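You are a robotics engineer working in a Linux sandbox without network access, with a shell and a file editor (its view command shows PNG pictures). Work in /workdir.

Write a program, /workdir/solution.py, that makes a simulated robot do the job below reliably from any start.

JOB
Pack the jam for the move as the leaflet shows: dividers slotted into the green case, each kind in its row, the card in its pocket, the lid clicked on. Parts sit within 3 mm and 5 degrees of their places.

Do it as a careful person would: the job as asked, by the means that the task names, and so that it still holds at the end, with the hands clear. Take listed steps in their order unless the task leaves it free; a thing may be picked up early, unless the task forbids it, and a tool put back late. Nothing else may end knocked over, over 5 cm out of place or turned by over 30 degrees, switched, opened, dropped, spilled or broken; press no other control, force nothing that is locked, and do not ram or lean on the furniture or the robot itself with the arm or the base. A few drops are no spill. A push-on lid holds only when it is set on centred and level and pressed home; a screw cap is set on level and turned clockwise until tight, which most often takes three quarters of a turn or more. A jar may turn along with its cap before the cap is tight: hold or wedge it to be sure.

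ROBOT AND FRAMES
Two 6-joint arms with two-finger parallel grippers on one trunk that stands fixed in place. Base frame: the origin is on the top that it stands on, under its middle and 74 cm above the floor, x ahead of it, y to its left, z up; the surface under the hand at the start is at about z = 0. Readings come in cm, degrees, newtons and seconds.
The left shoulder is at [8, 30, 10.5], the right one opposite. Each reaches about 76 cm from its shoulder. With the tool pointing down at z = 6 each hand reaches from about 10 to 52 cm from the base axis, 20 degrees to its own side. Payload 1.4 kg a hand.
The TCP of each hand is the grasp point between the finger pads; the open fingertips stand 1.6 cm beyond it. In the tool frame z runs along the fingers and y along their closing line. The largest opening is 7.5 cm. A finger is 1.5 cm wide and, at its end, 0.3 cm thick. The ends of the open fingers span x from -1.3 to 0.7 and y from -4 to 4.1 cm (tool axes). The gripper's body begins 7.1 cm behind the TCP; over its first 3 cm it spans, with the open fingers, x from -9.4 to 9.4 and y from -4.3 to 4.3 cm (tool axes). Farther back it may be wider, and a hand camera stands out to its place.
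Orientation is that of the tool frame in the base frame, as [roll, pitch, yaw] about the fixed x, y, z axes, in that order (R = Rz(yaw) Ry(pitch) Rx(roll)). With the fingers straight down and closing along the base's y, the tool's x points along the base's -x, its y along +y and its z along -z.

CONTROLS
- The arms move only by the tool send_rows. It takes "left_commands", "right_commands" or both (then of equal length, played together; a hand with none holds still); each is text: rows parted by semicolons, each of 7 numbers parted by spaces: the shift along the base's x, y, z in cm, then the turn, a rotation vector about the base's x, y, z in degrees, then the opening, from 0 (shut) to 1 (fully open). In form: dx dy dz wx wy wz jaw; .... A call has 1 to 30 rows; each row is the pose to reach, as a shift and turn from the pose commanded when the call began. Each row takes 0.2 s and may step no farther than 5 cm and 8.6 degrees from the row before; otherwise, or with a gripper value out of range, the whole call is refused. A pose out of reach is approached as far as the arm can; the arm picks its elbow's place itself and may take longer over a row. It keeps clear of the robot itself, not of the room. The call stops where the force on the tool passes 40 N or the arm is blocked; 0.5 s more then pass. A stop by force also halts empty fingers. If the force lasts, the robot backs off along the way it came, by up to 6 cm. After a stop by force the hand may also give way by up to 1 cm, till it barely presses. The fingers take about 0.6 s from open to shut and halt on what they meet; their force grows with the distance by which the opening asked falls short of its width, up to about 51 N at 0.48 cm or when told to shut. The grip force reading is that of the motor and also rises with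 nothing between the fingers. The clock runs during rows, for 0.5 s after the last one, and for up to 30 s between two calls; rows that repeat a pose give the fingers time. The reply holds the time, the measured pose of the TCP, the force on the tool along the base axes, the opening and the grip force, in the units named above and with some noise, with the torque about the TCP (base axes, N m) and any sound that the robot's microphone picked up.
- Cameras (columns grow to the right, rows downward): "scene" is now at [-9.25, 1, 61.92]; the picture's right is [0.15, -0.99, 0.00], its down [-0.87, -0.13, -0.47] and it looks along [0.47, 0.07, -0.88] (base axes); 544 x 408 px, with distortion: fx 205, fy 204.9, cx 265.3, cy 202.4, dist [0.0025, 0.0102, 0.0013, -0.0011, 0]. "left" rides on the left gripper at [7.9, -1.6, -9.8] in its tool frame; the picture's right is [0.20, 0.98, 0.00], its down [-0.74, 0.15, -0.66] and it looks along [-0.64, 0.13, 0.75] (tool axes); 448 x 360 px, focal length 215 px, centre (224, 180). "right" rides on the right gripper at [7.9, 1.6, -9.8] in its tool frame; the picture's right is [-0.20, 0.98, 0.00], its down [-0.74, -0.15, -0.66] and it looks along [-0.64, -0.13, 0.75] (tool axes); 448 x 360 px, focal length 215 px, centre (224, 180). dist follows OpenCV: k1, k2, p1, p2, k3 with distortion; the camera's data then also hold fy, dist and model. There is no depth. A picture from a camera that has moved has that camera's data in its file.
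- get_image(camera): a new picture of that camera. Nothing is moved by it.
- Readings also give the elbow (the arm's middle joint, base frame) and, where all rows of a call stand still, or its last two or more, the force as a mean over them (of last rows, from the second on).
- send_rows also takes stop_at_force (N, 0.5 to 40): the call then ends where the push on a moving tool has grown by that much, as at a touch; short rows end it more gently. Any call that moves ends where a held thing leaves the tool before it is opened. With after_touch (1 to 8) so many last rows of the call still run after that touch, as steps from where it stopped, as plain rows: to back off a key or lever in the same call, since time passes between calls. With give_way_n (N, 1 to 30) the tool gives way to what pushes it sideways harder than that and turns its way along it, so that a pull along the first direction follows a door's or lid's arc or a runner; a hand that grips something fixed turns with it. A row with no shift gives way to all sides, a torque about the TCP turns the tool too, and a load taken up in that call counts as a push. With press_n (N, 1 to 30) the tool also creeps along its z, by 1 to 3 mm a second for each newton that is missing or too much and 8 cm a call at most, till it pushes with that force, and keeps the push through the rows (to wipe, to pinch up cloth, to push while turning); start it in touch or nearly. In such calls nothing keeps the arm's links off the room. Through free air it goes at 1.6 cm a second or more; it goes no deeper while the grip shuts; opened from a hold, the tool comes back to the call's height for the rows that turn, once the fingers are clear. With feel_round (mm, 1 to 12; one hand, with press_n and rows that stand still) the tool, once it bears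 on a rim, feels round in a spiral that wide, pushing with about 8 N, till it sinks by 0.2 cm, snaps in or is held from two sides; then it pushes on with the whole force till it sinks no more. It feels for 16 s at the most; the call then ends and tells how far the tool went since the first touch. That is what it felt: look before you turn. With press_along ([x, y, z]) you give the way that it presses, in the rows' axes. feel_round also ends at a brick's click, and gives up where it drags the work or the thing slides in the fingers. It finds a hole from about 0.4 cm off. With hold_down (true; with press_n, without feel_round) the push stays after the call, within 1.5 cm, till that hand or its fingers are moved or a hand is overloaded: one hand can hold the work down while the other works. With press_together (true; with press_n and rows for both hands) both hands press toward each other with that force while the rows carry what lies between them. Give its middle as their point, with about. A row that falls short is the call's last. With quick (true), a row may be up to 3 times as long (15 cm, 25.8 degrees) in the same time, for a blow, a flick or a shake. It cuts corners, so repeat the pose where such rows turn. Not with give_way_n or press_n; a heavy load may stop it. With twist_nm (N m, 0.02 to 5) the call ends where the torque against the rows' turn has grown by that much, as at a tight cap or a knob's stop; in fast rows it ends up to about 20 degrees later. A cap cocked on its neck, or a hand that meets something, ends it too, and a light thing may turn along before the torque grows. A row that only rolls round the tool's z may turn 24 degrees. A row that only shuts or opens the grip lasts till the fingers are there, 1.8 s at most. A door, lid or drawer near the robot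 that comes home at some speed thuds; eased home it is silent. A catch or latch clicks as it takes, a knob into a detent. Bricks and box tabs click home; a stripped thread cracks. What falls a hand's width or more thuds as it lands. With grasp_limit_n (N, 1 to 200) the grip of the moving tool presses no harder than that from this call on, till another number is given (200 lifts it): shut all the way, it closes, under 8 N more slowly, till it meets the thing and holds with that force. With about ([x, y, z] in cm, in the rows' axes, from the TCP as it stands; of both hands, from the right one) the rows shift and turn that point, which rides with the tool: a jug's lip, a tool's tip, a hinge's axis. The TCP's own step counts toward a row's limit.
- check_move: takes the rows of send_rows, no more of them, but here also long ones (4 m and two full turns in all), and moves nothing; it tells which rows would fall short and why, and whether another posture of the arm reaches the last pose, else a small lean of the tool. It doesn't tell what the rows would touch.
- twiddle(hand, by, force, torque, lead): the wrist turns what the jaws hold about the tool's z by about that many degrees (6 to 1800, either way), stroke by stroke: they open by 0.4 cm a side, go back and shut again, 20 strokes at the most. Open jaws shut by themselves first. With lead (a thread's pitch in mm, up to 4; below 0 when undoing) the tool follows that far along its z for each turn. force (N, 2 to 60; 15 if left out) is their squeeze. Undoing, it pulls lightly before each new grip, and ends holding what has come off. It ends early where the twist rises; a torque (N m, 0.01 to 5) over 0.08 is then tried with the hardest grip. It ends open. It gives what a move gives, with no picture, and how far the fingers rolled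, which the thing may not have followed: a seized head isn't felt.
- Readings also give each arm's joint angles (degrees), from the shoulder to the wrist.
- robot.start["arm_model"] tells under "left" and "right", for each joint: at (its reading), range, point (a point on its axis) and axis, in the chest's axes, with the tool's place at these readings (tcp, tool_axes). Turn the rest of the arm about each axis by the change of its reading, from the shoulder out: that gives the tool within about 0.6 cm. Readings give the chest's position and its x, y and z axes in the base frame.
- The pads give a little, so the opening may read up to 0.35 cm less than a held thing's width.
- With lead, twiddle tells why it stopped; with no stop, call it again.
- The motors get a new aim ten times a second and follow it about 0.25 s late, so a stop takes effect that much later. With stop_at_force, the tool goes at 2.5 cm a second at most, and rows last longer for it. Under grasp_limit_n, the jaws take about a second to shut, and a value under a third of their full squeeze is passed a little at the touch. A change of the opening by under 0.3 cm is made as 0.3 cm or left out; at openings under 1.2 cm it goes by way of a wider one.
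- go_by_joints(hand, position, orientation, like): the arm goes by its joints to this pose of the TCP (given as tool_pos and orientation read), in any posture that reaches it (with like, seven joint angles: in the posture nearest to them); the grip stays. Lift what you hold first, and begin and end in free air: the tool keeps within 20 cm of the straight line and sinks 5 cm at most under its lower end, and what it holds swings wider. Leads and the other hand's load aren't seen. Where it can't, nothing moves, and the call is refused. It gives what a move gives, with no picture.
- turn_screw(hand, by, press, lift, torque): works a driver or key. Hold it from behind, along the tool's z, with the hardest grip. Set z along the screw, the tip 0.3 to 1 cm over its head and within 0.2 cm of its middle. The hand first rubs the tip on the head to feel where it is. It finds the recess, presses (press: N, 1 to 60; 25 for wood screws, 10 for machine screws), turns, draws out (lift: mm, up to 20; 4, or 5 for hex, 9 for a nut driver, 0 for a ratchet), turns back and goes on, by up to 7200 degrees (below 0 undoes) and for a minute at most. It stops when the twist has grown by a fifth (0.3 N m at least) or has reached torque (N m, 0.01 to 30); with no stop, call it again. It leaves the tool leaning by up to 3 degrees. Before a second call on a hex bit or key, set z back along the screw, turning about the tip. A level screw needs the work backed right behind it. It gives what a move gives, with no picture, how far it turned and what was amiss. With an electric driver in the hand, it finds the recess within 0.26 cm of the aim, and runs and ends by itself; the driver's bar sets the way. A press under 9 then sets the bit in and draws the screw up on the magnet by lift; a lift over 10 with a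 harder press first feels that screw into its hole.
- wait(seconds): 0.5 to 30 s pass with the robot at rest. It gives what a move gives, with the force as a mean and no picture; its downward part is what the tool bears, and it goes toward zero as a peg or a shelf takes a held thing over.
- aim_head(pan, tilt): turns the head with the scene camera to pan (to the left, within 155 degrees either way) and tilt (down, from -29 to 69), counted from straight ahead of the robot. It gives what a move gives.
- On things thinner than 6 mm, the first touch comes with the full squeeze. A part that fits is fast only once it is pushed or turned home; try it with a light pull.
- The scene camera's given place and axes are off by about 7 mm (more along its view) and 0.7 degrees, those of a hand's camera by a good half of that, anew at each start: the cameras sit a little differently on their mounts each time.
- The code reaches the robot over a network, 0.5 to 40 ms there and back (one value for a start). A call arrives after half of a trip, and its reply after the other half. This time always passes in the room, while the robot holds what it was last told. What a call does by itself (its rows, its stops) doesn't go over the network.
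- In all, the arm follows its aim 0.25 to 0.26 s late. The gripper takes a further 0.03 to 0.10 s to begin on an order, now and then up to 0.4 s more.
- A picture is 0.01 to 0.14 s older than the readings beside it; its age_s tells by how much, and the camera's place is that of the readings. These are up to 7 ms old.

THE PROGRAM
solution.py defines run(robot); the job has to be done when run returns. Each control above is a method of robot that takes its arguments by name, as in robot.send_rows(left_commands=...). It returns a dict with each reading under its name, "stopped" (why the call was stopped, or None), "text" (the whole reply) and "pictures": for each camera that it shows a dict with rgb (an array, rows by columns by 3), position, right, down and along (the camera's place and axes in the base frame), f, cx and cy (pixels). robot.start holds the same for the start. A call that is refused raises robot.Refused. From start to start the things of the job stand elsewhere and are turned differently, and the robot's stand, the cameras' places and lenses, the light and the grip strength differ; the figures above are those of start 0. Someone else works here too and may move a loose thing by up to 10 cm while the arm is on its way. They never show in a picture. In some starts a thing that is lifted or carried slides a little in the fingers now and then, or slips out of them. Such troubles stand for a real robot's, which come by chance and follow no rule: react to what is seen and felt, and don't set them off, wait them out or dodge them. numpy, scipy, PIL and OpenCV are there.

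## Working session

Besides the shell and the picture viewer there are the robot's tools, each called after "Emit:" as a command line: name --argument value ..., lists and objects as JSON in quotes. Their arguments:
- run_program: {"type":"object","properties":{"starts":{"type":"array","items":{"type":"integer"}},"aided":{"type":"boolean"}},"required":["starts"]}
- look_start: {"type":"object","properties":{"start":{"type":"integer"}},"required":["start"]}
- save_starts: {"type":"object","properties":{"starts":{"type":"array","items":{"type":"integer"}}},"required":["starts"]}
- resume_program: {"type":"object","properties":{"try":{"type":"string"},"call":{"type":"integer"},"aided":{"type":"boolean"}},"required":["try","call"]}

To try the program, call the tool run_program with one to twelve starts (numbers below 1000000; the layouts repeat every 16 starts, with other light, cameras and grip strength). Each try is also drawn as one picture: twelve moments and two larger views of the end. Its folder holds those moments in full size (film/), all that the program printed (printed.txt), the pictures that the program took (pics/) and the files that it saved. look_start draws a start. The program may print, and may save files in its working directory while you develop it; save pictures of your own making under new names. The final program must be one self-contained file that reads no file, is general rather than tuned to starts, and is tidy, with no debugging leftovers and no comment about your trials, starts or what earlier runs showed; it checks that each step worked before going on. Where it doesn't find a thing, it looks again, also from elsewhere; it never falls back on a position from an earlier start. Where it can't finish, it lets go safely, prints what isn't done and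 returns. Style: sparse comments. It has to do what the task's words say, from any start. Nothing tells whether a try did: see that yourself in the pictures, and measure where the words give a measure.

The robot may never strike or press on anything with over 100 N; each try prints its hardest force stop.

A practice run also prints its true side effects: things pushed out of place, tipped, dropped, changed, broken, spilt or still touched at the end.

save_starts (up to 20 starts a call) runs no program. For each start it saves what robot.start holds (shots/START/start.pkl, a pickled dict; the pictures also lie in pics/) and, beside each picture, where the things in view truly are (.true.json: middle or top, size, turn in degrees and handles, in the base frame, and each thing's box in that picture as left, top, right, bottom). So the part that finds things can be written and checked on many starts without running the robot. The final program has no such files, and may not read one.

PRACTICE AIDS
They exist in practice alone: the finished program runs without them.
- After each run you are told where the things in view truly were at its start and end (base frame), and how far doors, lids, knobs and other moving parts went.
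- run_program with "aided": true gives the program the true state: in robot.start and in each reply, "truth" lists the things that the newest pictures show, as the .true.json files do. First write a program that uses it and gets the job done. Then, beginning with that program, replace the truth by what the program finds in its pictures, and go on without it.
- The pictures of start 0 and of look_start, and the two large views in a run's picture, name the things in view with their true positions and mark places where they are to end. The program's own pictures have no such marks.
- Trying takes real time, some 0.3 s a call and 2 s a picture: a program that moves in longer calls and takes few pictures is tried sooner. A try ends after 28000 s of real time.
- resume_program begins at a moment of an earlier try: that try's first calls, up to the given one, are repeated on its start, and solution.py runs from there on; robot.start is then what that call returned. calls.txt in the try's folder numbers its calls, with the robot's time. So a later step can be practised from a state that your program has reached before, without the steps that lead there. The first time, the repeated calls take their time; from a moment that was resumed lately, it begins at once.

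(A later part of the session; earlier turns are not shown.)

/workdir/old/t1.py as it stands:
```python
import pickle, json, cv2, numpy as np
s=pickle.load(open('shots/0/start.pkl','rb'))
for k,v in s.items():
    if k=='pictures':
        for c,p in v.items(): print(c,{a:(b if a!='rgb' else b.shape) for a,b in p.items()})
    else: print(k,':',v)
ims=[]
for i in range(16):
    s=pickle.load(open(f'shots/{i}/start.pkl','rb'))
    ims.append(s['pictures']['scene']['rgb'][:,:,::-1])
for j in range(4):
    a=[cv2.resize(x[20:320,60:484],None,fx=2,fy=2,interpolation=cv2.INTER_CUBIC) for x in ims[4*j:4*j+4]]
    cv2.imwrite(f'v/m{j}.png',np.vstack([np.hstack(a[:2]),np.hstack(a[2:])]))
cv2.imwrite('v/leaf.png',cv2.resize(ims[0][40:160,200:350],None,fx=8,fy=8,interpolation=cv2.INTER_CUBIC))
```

```bash
cd /workdir; cat src/world.py src/survey.py src/dbg.py src/ex3.py; cat dev.py ed.py t7.py
```

```text
# ---------------------------------------------------------------- finding things

class World:
    def __init__(self, robot):
        self.robot, self.belief, self.heard = robot, Belief(), ''
        self.arms = [Arm(self, name) for name in ('left', 'right')]
        self.case, self.rack, self.lid = (Thing(self.belief, name) for name in ('case', 'rack', 'lid'))
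        self.plates = [Thing(self.belief, name) for name in ['white divider'] * 2 + ['blue divider'] * 2 + ['card']]
        for i, plate in enumerate(self.plates):
            plate.ride(self.rack, shift(0, 6 - 3 * i, RACK_FLOOR))
        self.jars = [Thing(self.belief, name) for name in KINDS for _ in range(3)]
        self.things = [self.case, self.rack, self.lid] + self.plates + self.jars
        self.leaflet = (46.0, 0.0, 70.0)

    def note(self, reply):
        for arm in self.arms:
            arm.read(reply)

    def picture(self, camera):
        return Picture(self.robot.get_image(camera=camera)['pictures'][camera])

    def present(self):
        return [t for t in self.things if t.known and (t.carrier is not self.rack or self.rack.known)]

    def room(self, points, ignore=(), arm=None):
        """Distance of points from the table, the fixtures, the things and the other arm."""
        x, y, half = self.leaflet
        blocks = [(np.eye(4), (0, 0, 10, 5.5)), (shift(-1), (0, 0, 70, 4)),
                  (shift(x, y) @ pose(spin(1, 25)) @ shift(15), (15, half, 36, 0))]
        blocks += [(pose(p=a.chain.base), (0, 0, 10, 5)) for a in self.arms]
        blocks += [(t.T, block) for t in self.present() if t not in ignore for block in t.bulk]
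        room = points[..., 2]
        for T, block in blocks:
            room = np.minimum(room, distance(points, T, block))
        for other in self.arms:
            if arm and other is not arm:
                hand, radii, links, thickness = other.spheres(other.q, other.width)
                centres = np.vstack([hand[radii > 1.5], links])
                sizes = np.r_[radii[radii > 1.5], [thickness] * len(links)]
                room = np.minimum(room, (norm(points[..., None, :] - centres) - sizes - 1).min(-1))
        return room

    def outlines(self, pic, thing, T, close=False):
        """Edges of a thing at pose T in the camera, less those that other things cover or blur."""
        own = [t for t in self.things if t is thing or t.carrier is thing]
        others = [t for t in self.present() if t not in own and norm(t.xy - thing.xy) < 30]
        near = [(t, shape, T @ inv(thing.T) @ t.T if t in own else inv(pic.T) @ t.T)
                for t in own + others for shape in t.shapes]
        groups = []
        for _, shape, Ts in [n for n in near if n[0] in (own[1:] if thing is self.rack else [thing])]:
            for key, points, n in shape.outline(pic, Ts, close):
                P = apply(Ts, points)
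                uv, free = pic.project(P), np.ones(len(P), bool)
                rays = pic.rays(np.vstack([uv - 2.5 * n, uv + 2.5 * n]))
                for _, other, To in near:
                    if other is not shape or To is not Ts:
                        depth = other.depth(To, rays).reshape(2, -1).min(0)
                        free &= other.clear | (depth > (1e9 if other.key is key else P[:, 2] - 0.05))
                groups.append((key, apply(inv(T), P[free]), n[free]))
        return groups

    def measure(self, pic, thing, reaches=(8, 4, 2, 2), start=None):
        """Fits a thing on the table in a hand's picture; returns the fit and a way to accept it."""
        arm, belief = pic.arm, self.belief
        x = belief.x[arm.slot]
        camera = arm.T @ arm.mount
        G = np.zeros((9, len(belief.x)))
        G[:6, arm.slot] = gap(camera, arm.chain.fk(arm.true_q(x + np.eye(len(x)) * 1e-3)) @ arm.mount).T * 1e3
        G[6:, thing.slot] = np.eye(3)
        prior = G @ belief.P @ G.T + np.diag([0.03] * 3 + [0.2, 0.2, 0.08] + [0.01] * 3) ** 2
        at = belief.x[thing.slot]

        def place(y):
            return inv(moved(camera, y[:6])) @ flat(*(at + y[6:]))

        def accept():
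            belief.update(G, prior, fit)
            pic.T = arm.T @ arm.mount

        first = None if start is None else np.r_[np.zeros(6), start[:2, 3] - at[:2], wrap(heading(start) - at[2])]
        fit = Fit(pic, lambda y, close: self.outlines(pic, thing, place(y), close), place, prior, reaches, first)
        return fit, accept

    def search(self, pic, thing, around, span, step, turns):
        """The place near `around` where the thing's colour best stops at its outline, and a score."""
        offsets = np.arange(-span, span + 1e-6, step)
        grid = np.stack(np.meshgrid(offsets, offsets, [0]), -1).reshape(-1, 1, 3)
        best, keys = (-1.0, around), {}
        for turn in turns:
            T = around @ flat(0, 0, turn)
            total, count = np.zeros(len(grid)), np.zeros(len(grid))
            for key, points, n in self.outlines(pic, thing, inv(pic.T) @ T):
                if key is bright or not len(points):
                    continue
                P = apply(T, points)
                margin = 1 + 0.6 * step * pic.f[0] / norm(P - pic.T[:3, 3])[:, None]
                inside, outside = (pic.pixels(pic.on_plane(pic.pixels(P) + s * margin * n, P[:, 2]) + grid)
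                                   for s in (-1, 1))
                image = keys.setdefault(key, key(pic.rgb).astype(np.float32))
                seen = pic.shows(inside) & pic.shows(outside)
                total += ((pic.sample(inside, image) - pic.sample(outside, image)) * seen).sum(1)
                count += seen.sum(1)
            score = total / np.maximum(count, max(0.8 * count[len(grid) // 2], 12))
            if score.max() > best[0]:
                best = score.max(), pose(p=grid[score.argmax(), 0]) @ T
        return best

    # The scene camera

    def scene_pictures(self):
        pictures = []
        for pan in (50, -50, 0):
            self.note(self.robot.aim_head(pan=pan, tilt=58))
            pictures.append(self.picture('scene'))
            self.mask_arms(pictures[-1])
        return pictures

    def mask_arms(self, pic):
        cube = np.array([(x, y, z) for x in (-1, 1) for y in (-1, 1) for z in (-1, 1)]) * 0.75
        for arm in self.arms:
            hand, radii, links, thickness = arm.spheres(arm.q, arm.width)
            pieces = [([arm.chain.base + UP * 3, links[0]], thickness), (links[:5], thickness),
                      (links[5:], thickness), ([links[-1], hand[radii.argmax()]], thickness), (hand, 2)]
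            for centres, radius in pieces:
                points = apply(inv(pic.T), (np.array(centres)[:, None] + cube * radius).reshape(-1, 3))
                if points[:, 2].min() > 3:
                    pic.hide(points, 1)

    def table_grid(self, step):
        x, y = np.meshgrid(np.arange(-6, 70, step), np.arange(-78, 78, step), indexing='ij')
        return np.stack([x, y, 0 * x], -1)

    def plan_view(self, pictures, key, grid):
        """A colour at the grid's points: the mean of the pictures that show them, else nan."""
        total = count = 0
        for pic in pictures:
            uv = pic.pixels(grid)
            seen = pic.shows(uv)
            total, count = total + key(pic.sample(uv)) * seen, count + seen
        return np.where(count > 0, total / np.maximum(count, 1), np.nan)

    def find_leaflet(self, pictures):
        """Its foot is a straight step from the table's wood to pale card."""
        grid = self.table_grid(0.5)
        wood = np.nan_to_num(self.plan_view(pictures, lambda c: ramp(chroma(c)[1], -0.13, -0.22), grid), nan=0.5)
        across = cv2.blur(wood, (80, 1))
        step = cv2.blur(np.roll(across, 3, 0) - np.roll(across, -3, 0), (1, 3))
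        i, j = np.unravel_index(np.where(grid[..., 0] > 35, step, -1).argmax(), step.shape)
        self.leaflet = grid[i, j, 0] - 0.5, grid[i, j, 1], 24.0

    def behind_leaflet(self, pic, points):
        x, y, half = self.leaflet
        foot = pic.on_plane(pic.pixels(points), 0.0)
        return (points[..., 0] > x - 2) & (np.abs(points[..., 1] - y) < half - 3 + 0.15 * (foot[..., 0] - x))

    def seeds(self, pictures, key, height, size, count, avoid=()):
        grid = self.table_grid(0.5) + UP * height
        amount = np.nan_to_num(self.plan_view(pictures, key, grid)) * ~self.behind_leaflet(pictures[-1], grid)
        for thing, radius in avoid:
            amount *= ~(thing.known & (norm(grid[..., :2] - thing.xy) < radius))
        amount = cv2.GaussianBlur(amount, (0, 0), size)
        for _ in range(count):
            point = grid.reshape(-1, 3)[amount.argmax()]
            amount *= norm(grid - point) > 8
            yield point[:2]

    def find_in_scene(self, pictures, thing, seeds, span, turns, enough):
        best = (enough, None)
        for seed in seeds:
            thing.stand(flat(*seed), (1, 1, 4))
            pic = max(pictures, key=lambda p: p.shows(p.pixels(apply(thing.T, thing.skin)), 30).sum())
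            score, T = self.search(pic, thing, thing.T, span, 0.6, turns)
            score, T = self.search(pic, thing, T, 0.9, 0.3, np.arange(-4, 5, 2))
            best = max(best, (score, T), key=lambda b: b[0])
        thing.known = best[1] is not None
        if thing.known:
            thing.stand(best[1], (0.8, 0.8, 3))
        return best[0]

    def pocket_evidence(self, pic):
        """For each side of the case, how much green shows where a pocket would stand out."""
        pocket = np.array([(x, y, z) for x in np.linspace(-3, 3, 7) for y, z in ((-10.6, 2.8), (-10.5, 1.5), (-10.2, 2.9))])
        T, evidence = inv(pic.T) @ self.case.T, np.zeros(4)
        for side in range(4):
            uv = pic.project(apply(T @ flat(0, 0, 90 * side), pocket))
            bare = np.isinf(self.case.shapes[0].depth(T @ flat(0, 0, 90 * side + 180), pic.rays(uv)))
            evidence[side] = ((green(pic.sample(uv[:, None])[:, 0]) - 0.55) * (bare & pic.shows(uv))).sum()
        return evidence

    def turn_to_pocket(self, evidence):
        self.belief.x[self.case.slot[2]] += 90 * evidence.argmax()
        self.pocket = np.roll(evidence, -evidence.argmax())

    def cap_scores(self, pic, key, grid):
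        """How much each point looks like the middle of a cap that ends on its far side."""
        image = key(pic.rgb).astype(np.float32)
        away = (grid - pic.T[:3, 3]) * [1, 1, 0]
        away /= norm(away)[..., None] + 1e-6
        side = np.cross(UP, away)

        def ring(radius, angles):
            uv = [pic.pixels(grid + radius * (np.cos(a) * away + np.sin(a) * side)) for a in np.radians(angles)]
            seen = np.array([pic.shows(u) for u in uv])
            total = (np.array([pic.sample(u, image) for u in uv]) * seen).sum(0)
            return total / np.maximum(seen.sum(0), 1), seen.mean(0)

        inside, seen = ring(1.65, range(0, 360, 30))
        outside, seen_outside = ring(2.85, range(-100, 101, 25))
        return (0.8 * inside + 0.2 * ring(0, [0])[0] - outside) * (seen > 0.7) * (seen_outside > 0.6)

    def find_jars(self, pictures):
        grid = self.table_grid(0.4) + UP * JAR_TOP
        allowed = ~self.behind_leaflet(pictures[-1], grid)
        for thing in [self.case] + self.plates:
            if thing in self.present():
                allowed &= distance(grid - UP * 4.5, thing.T, thing.bulk[0]) > 1.5
        for name, key in KINDS.items():
            score = np.max([self.cap_scores(pic, key, grid) for pic in pictures], 0) * allowed
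            for jar in [j for j in self.jars if j.name == name and not j.carrier]:
                point = grid.reshape(-1, 3)[score.argmax()]
                jar.stand(flat(*point[:2]), (0.8, 0.8, 1))
                jar.known, jar.score = score.max() > 0.4, score.max()
                score *= norm(grid - point) > 4.4

    def survey(self, pictures):
        """Finds everything that stands on the table."""
        case, rack, lid = self.case, self.rack, self.lid
        self.find_leaflet(pictures)
        s1 = self.find_in_scene(pictures, case, self.seeds(pictures, green, 3, 9, 1), 3, range(0, 90, 5), 0.3)
        if case.known:
            self.turn_to_pocket(sum(self.pocket_evidence(pic) for pic in pictures))
        s2 = self.find_in_scene(pictures, rack, self.seeds(pictures, blue, 4, 6, 1, [(case, 10)]), 4.2, range(0, 360, 8), 0.1)
        s3 = self.find_in_scene(pictures, lid, self.seeds(pictures, green, 4.5, 3, 2, [(case, 17)]), 1.8, range(0, 180, 8), 0.25)
        self.find_jars(pictures)
        return s1, s2, s3


import pickle, time
np.set_printoptions(precision=2, suppress=True, linewidth=170)
LOG = []
def truth_pose(t):
    T = flat(*t['centre'][:2], t['yaw'], t['foot_top_z'][0])
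    return T @ shift(0, .6) if t['name'] == 'jam case' else T
def keep(w, tag, pic=None, **more):
    LOG.append(dict(tag=tag, pic=pic, **more))
def run(robot):
    t0=time.time(); w=World(robot); L,R=w.arms; log=[]
    for a in w.arms: print('mount',a.calibrate_camera(),gap(Arm.MOUNT,a.mount)[:3])
    for a in w.arms: a.park()
    tr={}
    for pan in (45,0,-45):
        r=robot.aim_head(pan=pan,tilt=58); r=robot.get_image(camera='scene'); log.append(dict(tag='scene',shot=r['pictures']['scene'],q=[a.q for a in w.arms],truth=r['truth']))
        for t in r['truth']: tr[(t['name'],tuple(t['centre']))]=t
    tr=list(tr.values()); get=lambda n:[t for t in tr if n in t['name']]
    w.case.stand(truth_pose(get('case')[0]),(.05,.05,.4)); w.lid.stand(truth_pose(get('lid')[0]),(.05,.05,.4))
    w.rack.stand(truth_pose(get('block')[0])@flat(0,0,90),(.05,.05,.4))
    for j,t in zip(w.jars,get('cherry')+get('peach')+get('fig')): j.stand(truth_pose(t),(.05,.05,1))
    print(len(tr),[p.xy for p in w.plates],[t['centre'] for t in get('divider')])
    def view(a,tag,thing,dist,height,lean,turn,fit=True):
        d=thing.xy-a.chain.base[:2]; b=np.degrees(np.arctan2(d[1],d[0]))+turn
        T=flat(*thing.xy,b)@pose(spin(1,-lean)@DOWN,(-dist,0,height)); q,ln=a.solve_leaning(T,np.zeros(3),4)
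        if np.isinf(ln) or a.clearance(q)<(1 if tag!='case' else 3): print('skip',tag); return
        a.travel(q); pic=a.look(); out=''
        if tag=='case':
            start=None
            if not a.calibrated: sc,start=w.search(pic,w.case,w.case.T,5,.5,range(-9,10,3)); out='search %.2f'%sc
            f,ok=w.measure(pic,w.case,(8,4,2,2) if a.calibrated else (20,12,6,3,2,2),start); ok(); a.calibrated=True
            print(a.name,f.x[:6],'%.2f %d'%(f.share,f.count),out,'lag',a.q-q)
        log.append(dict(tag=tag,pic=pic,T=thing.T,tool=a.T,w=a.width))
    for a in w.arms:
        if norm(w.case.xy-a.chain.base[:2])<53:
            for v in [(0,14,0,0),(-3,13,5,60),(-3,13,5,-60),(-6,16,25,0),(4,13,-15,0),(-2,12,0,-100),(-2,12,0,100)]: view(a,'case',w.case,*v)
            print(w.belief.x[a.slot])
            if a is R:
                for v in [(-2,11,0,0),(0,12,0,60),(0,12,0,-60),(6,10,10,90),(6,10,10,-90),(8,10,0,0)]: view(a,'lid',w.lid,*v)
                a.open_to(7.5)
                for v in [(-2,12,0,0),(9,11,0,-80),(9,11,0,80),(12,8,10,90),(12,8,10,-90),(8,11,0,30)]: view(a,'rack',w.rack,*v)
            else:
                a.open_to(7.5)
                for j in sorted(w.jars,key=lambda j:abs(norm(j.xy-a.chain.base[:2])-30))[:4]:
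                    for v in [(-2,11,0,0),(0,10,20,0),(5,10,0,40),(6,6,10,-40)]: view(a,j.name,j,*v)
            T=a.T
            for d in [(.3,0,0),(0,.3,0),(-.1,-.1,0),(0,0,1),(.05,-.1,0)]:
                T=shift(*d)@T; c=robot.wait(seconds=.5)['clock']; s=a.settle(T); print('settle %.3f'%s,gap(T,a.T),'%.1f'%(robot.wait(seconds=.5)['clock']-c))
            a.park()
    for l in log:
        if 'pic' in l: l['pic']={k:(v.astype(np.uint8) if k=='rgb' else v) for k,v in vars(l['pic']).items() if k!='arm'}
    pickle.dump(dict(log=log,tr=tr),open('log.pkl','wb')); print('real',time.time()-t0)
import pickle, json, glob, sys, numpy as np, cv2
from mont import mont
np.set_printoptions(precision=2,suppress=True,linewidth=170)
def load(*names):
    g={}
    exec(compile(''.join(open(f'/workdir/src/{n}.py').read() for n in names),'src','exec'),g)
    return g
def gam(x,g=0.7): return (255*(np.clip(x,0,255)/255.)**g).astype(np.uint8)
def canvas(pic,s=2): return cv2.resize(gam(pic.rgb[:,:,::-1]),None,fx=s,fy=s,interpolation=cv2.INTER_CUBIC)
def dots(im,uv,col,s=2,r=1):
    for p in np.asarray(uv).reshape(-1,2):
        if np.abs(p).max()<5000: cv2.circle(im,tuple(np.rint(((p+0.5)*s-0.5)*16).astype(int)),int(r*16),col,-1,cv2.LINE_AA,4)
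def sub(f,*pairs):
    f='/workdir/src/'+f+'.py'; s=open(f).read()
    for a,b in zip(pairs[::2],pairs[1::2]):
        assert s.count(a)==1,(f,a,s.count(a)); s=s.replace(a,b)
    open(f,'w').write(s)
def cut(f,a,b,new):
    f='/workdir/src/'+f+'.py'; s=open(f).read(); assert s.count(a)==1,(a,s.count(a)); i=s.index(a); j=s.index(b,i+len(a)) if b else len(s)
    open(f,'w').write(s[:i]+new+s[j:])
from dev import *
import time
globals().update(load('kin','vis','things','arm','world','survey','dbg'))
for i in (map(int,sys.argv[1:]) if len(sys.argv)>1 else range(56)):
    class Rb: start=pickle.load(open(f'shots/{i}/start.pkl','rb'))
    tr=list({(t['name'],tuple(t['centre'])):t for c in('scene','left','right') for t in json.load(open(f'shots/{i}/pics/000_{c}.true.json'))['things']}.values())
    get=lambda n:[t for t in tr if n in t['name']]
    w=World(Rb()); pic=Picture(Rb.start['pictures']['scene']); w.mask_arms(pic); t0=time.time(); sc=w.survey([pic])
    def e(th,t,per): 
        if not t or not th.known: return '  --  '
        T=truth_pose(t[0]); return '%3.1f,%4.0f'%(norm(th.xy-T[:2,3]),wrap(heading(th.T)-heading(T),per))
    near=lambda th,L:sorted(L,key=lambda t:norm(th.xy-t['centre'][:2]))
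    js=' '.join('%.1f/%.0f'%(norm(j.xy-near(j,get(j.name.split()[0]))[0]['centre'][:2]),j.score*10) if j.known else '-%.0f'%(j.score*10) for j in w.jars)
    print(i,np.array(sc),'case',e(w.case,get('case'),360),w.pocket.round(),'rack',e(w.plates[0],near(w.plates[0],get('white')),180) if w.rack.known else '--','lid',e(w.lid,get('lid'),180),js,np.round(w.leaflet[:2]))
print(time.time()-t0)
```

View /workdir/start0/pics/000_scene.png

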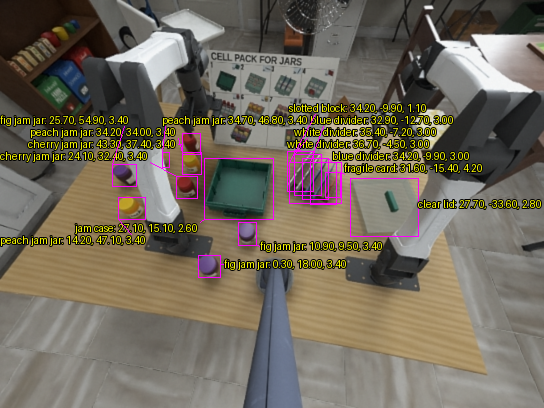

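```bash
cd /workdir; ls runs runs/008_start12 runs/008_start12/pics | head -100; cat runs/008_start12/printed.txt; cat t1.py; cat mont.py
```

```text
runs:
003_start6
004_start6
005_start0
005_start5
005_start7
005_start9
008_start12
008_start6
009_start12
010_start14

runs/008_start12:
calls.txt
film
film.png
log.pkl
pics
printed.txt
solution.py

runs/008_start12/pics:
000_left.json
000_left.png
000_right.json
000_right.png
000_scene.json
000_scene.png
002_left.json
002_left.png
004_left.json
004_left.png
006_left.json
006_left.png
008_right.json
008_right.png
011_right.json
011_right.png
013_right.json
013_right.png
019_scene.json
019_scene.png
021_scene.json
021_scene.png
023_scene.json
023_scene.png
027_left.json
027_left.png
029_left.json
029_left.png
032_left.json
032_left.png
034_left.json
034_left.png
036_left.json
036_left.png
039_left.json
039_left.png
043_left.json
043_left.png
046_left.json
046_left.png
049_left.json
049_left.png
051_left.json
051_left.png
054_left.json
054_left.png
056_left.json
056_left.png
058_left.json
058_left.png
061_left.json
061_left.png
063_left.json
063_left.png
065_left.json
065_left.png
068_left.json
068_left.png
070_left.json
070_left.png
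073_left.json
073_left.png
075_left.json
075_left.png
077_left.json
077_left.png
117_right.json
117_right.png
120_right.json
120_right.png
123_right.json
123_right.png
125_right.json
125_right.png
127_right.json
127_right.png
130_right.json
130_right.png
mount True [ 0.21 -2.87 -0.32]
mount True [-0.07  0.03 -0.17]
17 [array([ 23.42, -14.92]), array([ 23.16, -17.91]), array([ 22.9, -20.9]), array([ 22.64, -23.89]), array([ 22.38, -26.88])] [[23.4, -15.0, 3.0], [22.9, -20.9, 3.0], [23.2, -17.9, 3.0], [22.6, -23.9, 3.0]]
left [-0.85 -0.3  -0.01 -0.96  0.5   3.26] 0.85 155 search 0.93 lag [-0.3  -0.68  0.83 -0.06  0.19 -0.08]
left [0.07 0.15 0.05 0.   0.08 0.04] 0.80 130  lag [ 0.03 -0.22  0.48 -0.13 -0.24 -0.56]
left [ 0.   -0.   -0.08  0.17 -0.09  0.25] 0.94 152  lag [-0.31 -0.1   0.34 -0.39  0.11 -0.09]
left [ 0.09  0.01  0.02 -0.08 -0.4  -0.16] 0.74 84  lag [ 0.2   0.25 -0.05 -0.1  -0.17 -0.15]
left [ 0.03 -0.08 -0.03 -0.1  -0.15  0.23] 0.93 137  lag [-0.27 -0.31  0.54 -0.15  0.27 -0.14]
left [ 0.04 -0.01 -0.01  0.04 -0.09  0.16] 0.82 144  lag [-0.18  0.14 -0.04 -0.17 -0.1   0.29]
left [ 0.21 -0.    0.18 -0.16 -0.29  0.53] 0.77 132  lag [ 0.21 -0.08  0.39 -0.14 -0.1  -0.26]
[ 0.46 -1.32  1.73 -1.08  0.69 -3.18  0.36  0.08 -0.37  0.11 -0.02 -0.09  0.3   0.11  0.89  0.06 -0.08 -0.09 -0.04 -0.01 -0.1 ]
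skip cherry jar
skip cherry jar
settle 0.191 [-0.08  0.15  0.07  0.16  0.31 -0.41] 4.7
settle 0.091 [ 0.04  0.04  0.05 -0.04 -0.06 -0.52] 4.7
settle 0.069 [-0.    0.06  0.01  0.03 -0.11 -0.21] 4.7
settle 0.025 [ 0.02 -0.01  0.02 -0.07  0.06  0.03] 4.9
settle 0.090 [-0.04 -0.06  0.01 -0.29  0.1  -0.32] 4.6
right [-0.47  0.07 -0.22  3.06  0.55  0.17] 0.76 136 search 0.91 lag [ 0.32 -0.13  0.11  0.3  -0.27  0.22]
right [ 0.01  0.02 -0.15  0.15 -0.01 -0.08] 0.78 123  lag [ 0.09  0.21 -0.49  0.45 -0.24 -0.11]
right [ 0.09 -0.08  0.05 -0.22  0.08 -0.08] 0.84 136  lag [-0.37  0.19 -0.17  0.11  0.2  -0.1 ]
right [ 0.1  -0.04  0.01  0.03 -0.51  0.14] 0.77 109  lag [ 0.12  0.33  0.09  0.26 -0.35 -0.31]
right [ 0.02  0.05  0.07  0.18 -0.13 -0.05] 0.88 129  lag [-0.35  0.01  0.39 -0.18  0.23  0.24]
right [ 0.07 -0.02  0.18  0.23 -0.04 -0.25] 0.88 147  lag [-0.42  0.08 -0.2   0.16 -0.05  0.08]
right [-0.01  0.09 -0.13  0.12  0.09 -0.11] 0.78 133  lag [ 0.25 -0.11 -0.08  0.19  0.01 -0.2 ]
[-0.49 -2.32  2.85 -3.06 -2.64 -0.21  0.51  0.2  -0.38  0.03  0.04 -0.1   0.43  0.18  0.88  0.01  0.07  0.03 -0.12 -0.07  0.07]
skip rack
skip rack
settle 0.050 [ 0.02  0.02 -0.    0.01 -0.02  0.31] 4.7
settle 0.072 [-0.01  0.01  0.03 -0.05  0.36  0.43] 4.7
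settle 0.124 [-0.11  0.02  0.03 -0.08  0.22  0.34] 4.6
settle 0.056 [-0.    0.03 -0.04  0.09 -0.14 -0.29] 5.8
settle 0.049 [-0.04  0.03 -0.01 -0.15  0.09 -0.  ] 3.8
real 186.232257604599
from dev import *
globals().update(load('kin'))
S=[pickle.load(open(f'shots/{i}/start.pkl','rb')) for i in range(16)]
ch={h:Chain(S[0]['arm_model'][h]) for h in('left','right')}
for h,c in ch.items():
    T=pose(Rotation.from_euler('xyz',S[0][h+'_orientation'],degrees=True).as_matrix(),S[0][h+'_tool_pos'])
    print(h,c.ik(T),S[0][h+'_joint angles'],gap(c.fk(c.ik(T)),T),c.lo,c.hi)
def things(i):
    d={}
    for cam in('scene','left','right'):
        for t in json.load(open(f'shots/{i}/pics/000_{cam}.true.json'))['things']: d[(t['name'],tuple(t['centre']))]=t
    return list(d.values())
def marg(c,T,tl):
    # best margin allowing the thing to tilt outward by up to tl
    best=c.margin(c.ik(T))
    d=T[...,:3,3]-c.base; az=np.degrees(np.arctan2(d[...,1],d[...,0]))
    for a in (tl/2,tl):
        R=spin(2,az)@spin(1,-a)@spin(2,-az)
        best=np.maximum(best,c.margin(c.ik(pose(R@T[...,:3,:3],T[...,:3,3]))))
    return best
for i in range(16):
    tr=things(i); t=[t for t in tr if t['name']=='jam case'][0]; C=flat(*t['centre'][:2],t['yaw'])@shift(0,.6)
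    dv=[t for t in tr if 'divider' in t['name'] or 'card' in t['name']]
    ref=dv[0]; yaw=wrap(ref['yaw'],180); 
    dv.sort(key=lambda t:-t['centre'][1])
    if len(dv)<5:
        print(i,'only',[t['name'][0] for t in dv]);
    o={'w':0,'b':2,'f':4}[dv[0]['name'][0]]
    Rk=flat(*dv[0]['centre'][:2],yaw)@shift(0,3*(o-2))
    out=[]
    goals=[flat(0,2.95),flat(0,-2.95),flat(2.95,0,90),flat(-2.95,0,90),flat(0,-10.27)]
    for k in range(5):
        H=4.4 if k<4 else 6.8
        lean=np.arange(-30,36,5.)[:,None]; off=np.array([-2,0,2.])[None] if k<4 else np.array([[0.]])
        G=shift(-off+0*lean,0,H-0.2)@pose(spin(1,-lean+0*off)@DOWN)
        res={}
        for h,c in ch.items():
            pk=np.max([np.minimum(marg(c,Rk@flat(0,6-3*k,f,0.8)@G,0),marg(c,Rk@flat(0,6-3*k,f,2.4)@G,0)) for f in(0,180)],0)
            pl=np.max([np.minimum(marg(c,C@goals[k]@flat(0,0,f,0.4)@G,0),marg(c,C@goals[k]@flat(0,0,f,5.8 if k<4 else 3.6)@G,0)) for f in(0,180)],0)
            m=np.minimum(pk,pl); j=np.unravel_index(np.argmax(np.minimum(m,6)-0.1*np.abs(lean)),m.shape); res[h]=(m[j],lean[j[0],0])
        out.append('L%4.0f(%3.0f) R%4.0f(%3.0f)'%(res['left']+res['right']))
    print('%2d'%i,Rk[:2,3].round(),'%4.0f'%yaw,' | '.join(out))
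import sys,cv2,numpy as np,glob
def mont(ims,out,cols=3,s=1.0,flip=False,labels=None):
    o=[]
    for i,im in enumerate(ims):
        if flip: im=im[::-1,::-1]
        im=cv2.resize(np.ascontiguousarray(im),None,fx=s,fy=s,interpolation=cv2.INTER_CUBIC)
        cv2.putText(im,str(labels[i] if labels else i),(4,18),0,0.6,(0,255,255),2); o.append(im)
    H=max(x.shape[0] for x in o);W=max(x.shape[1] for x in o)
    o=[np.pad(x,((0,H-x.shape[0]),(0,W-x.shape[1]),(0,0))) for x in o]
    while len(o)%cols: o.append(o[0]*0)
    cv2.imwrite(out,np.vstack([np.hstack(o[i:i+cols]) for i in range(0,len(o),cols)]))
```

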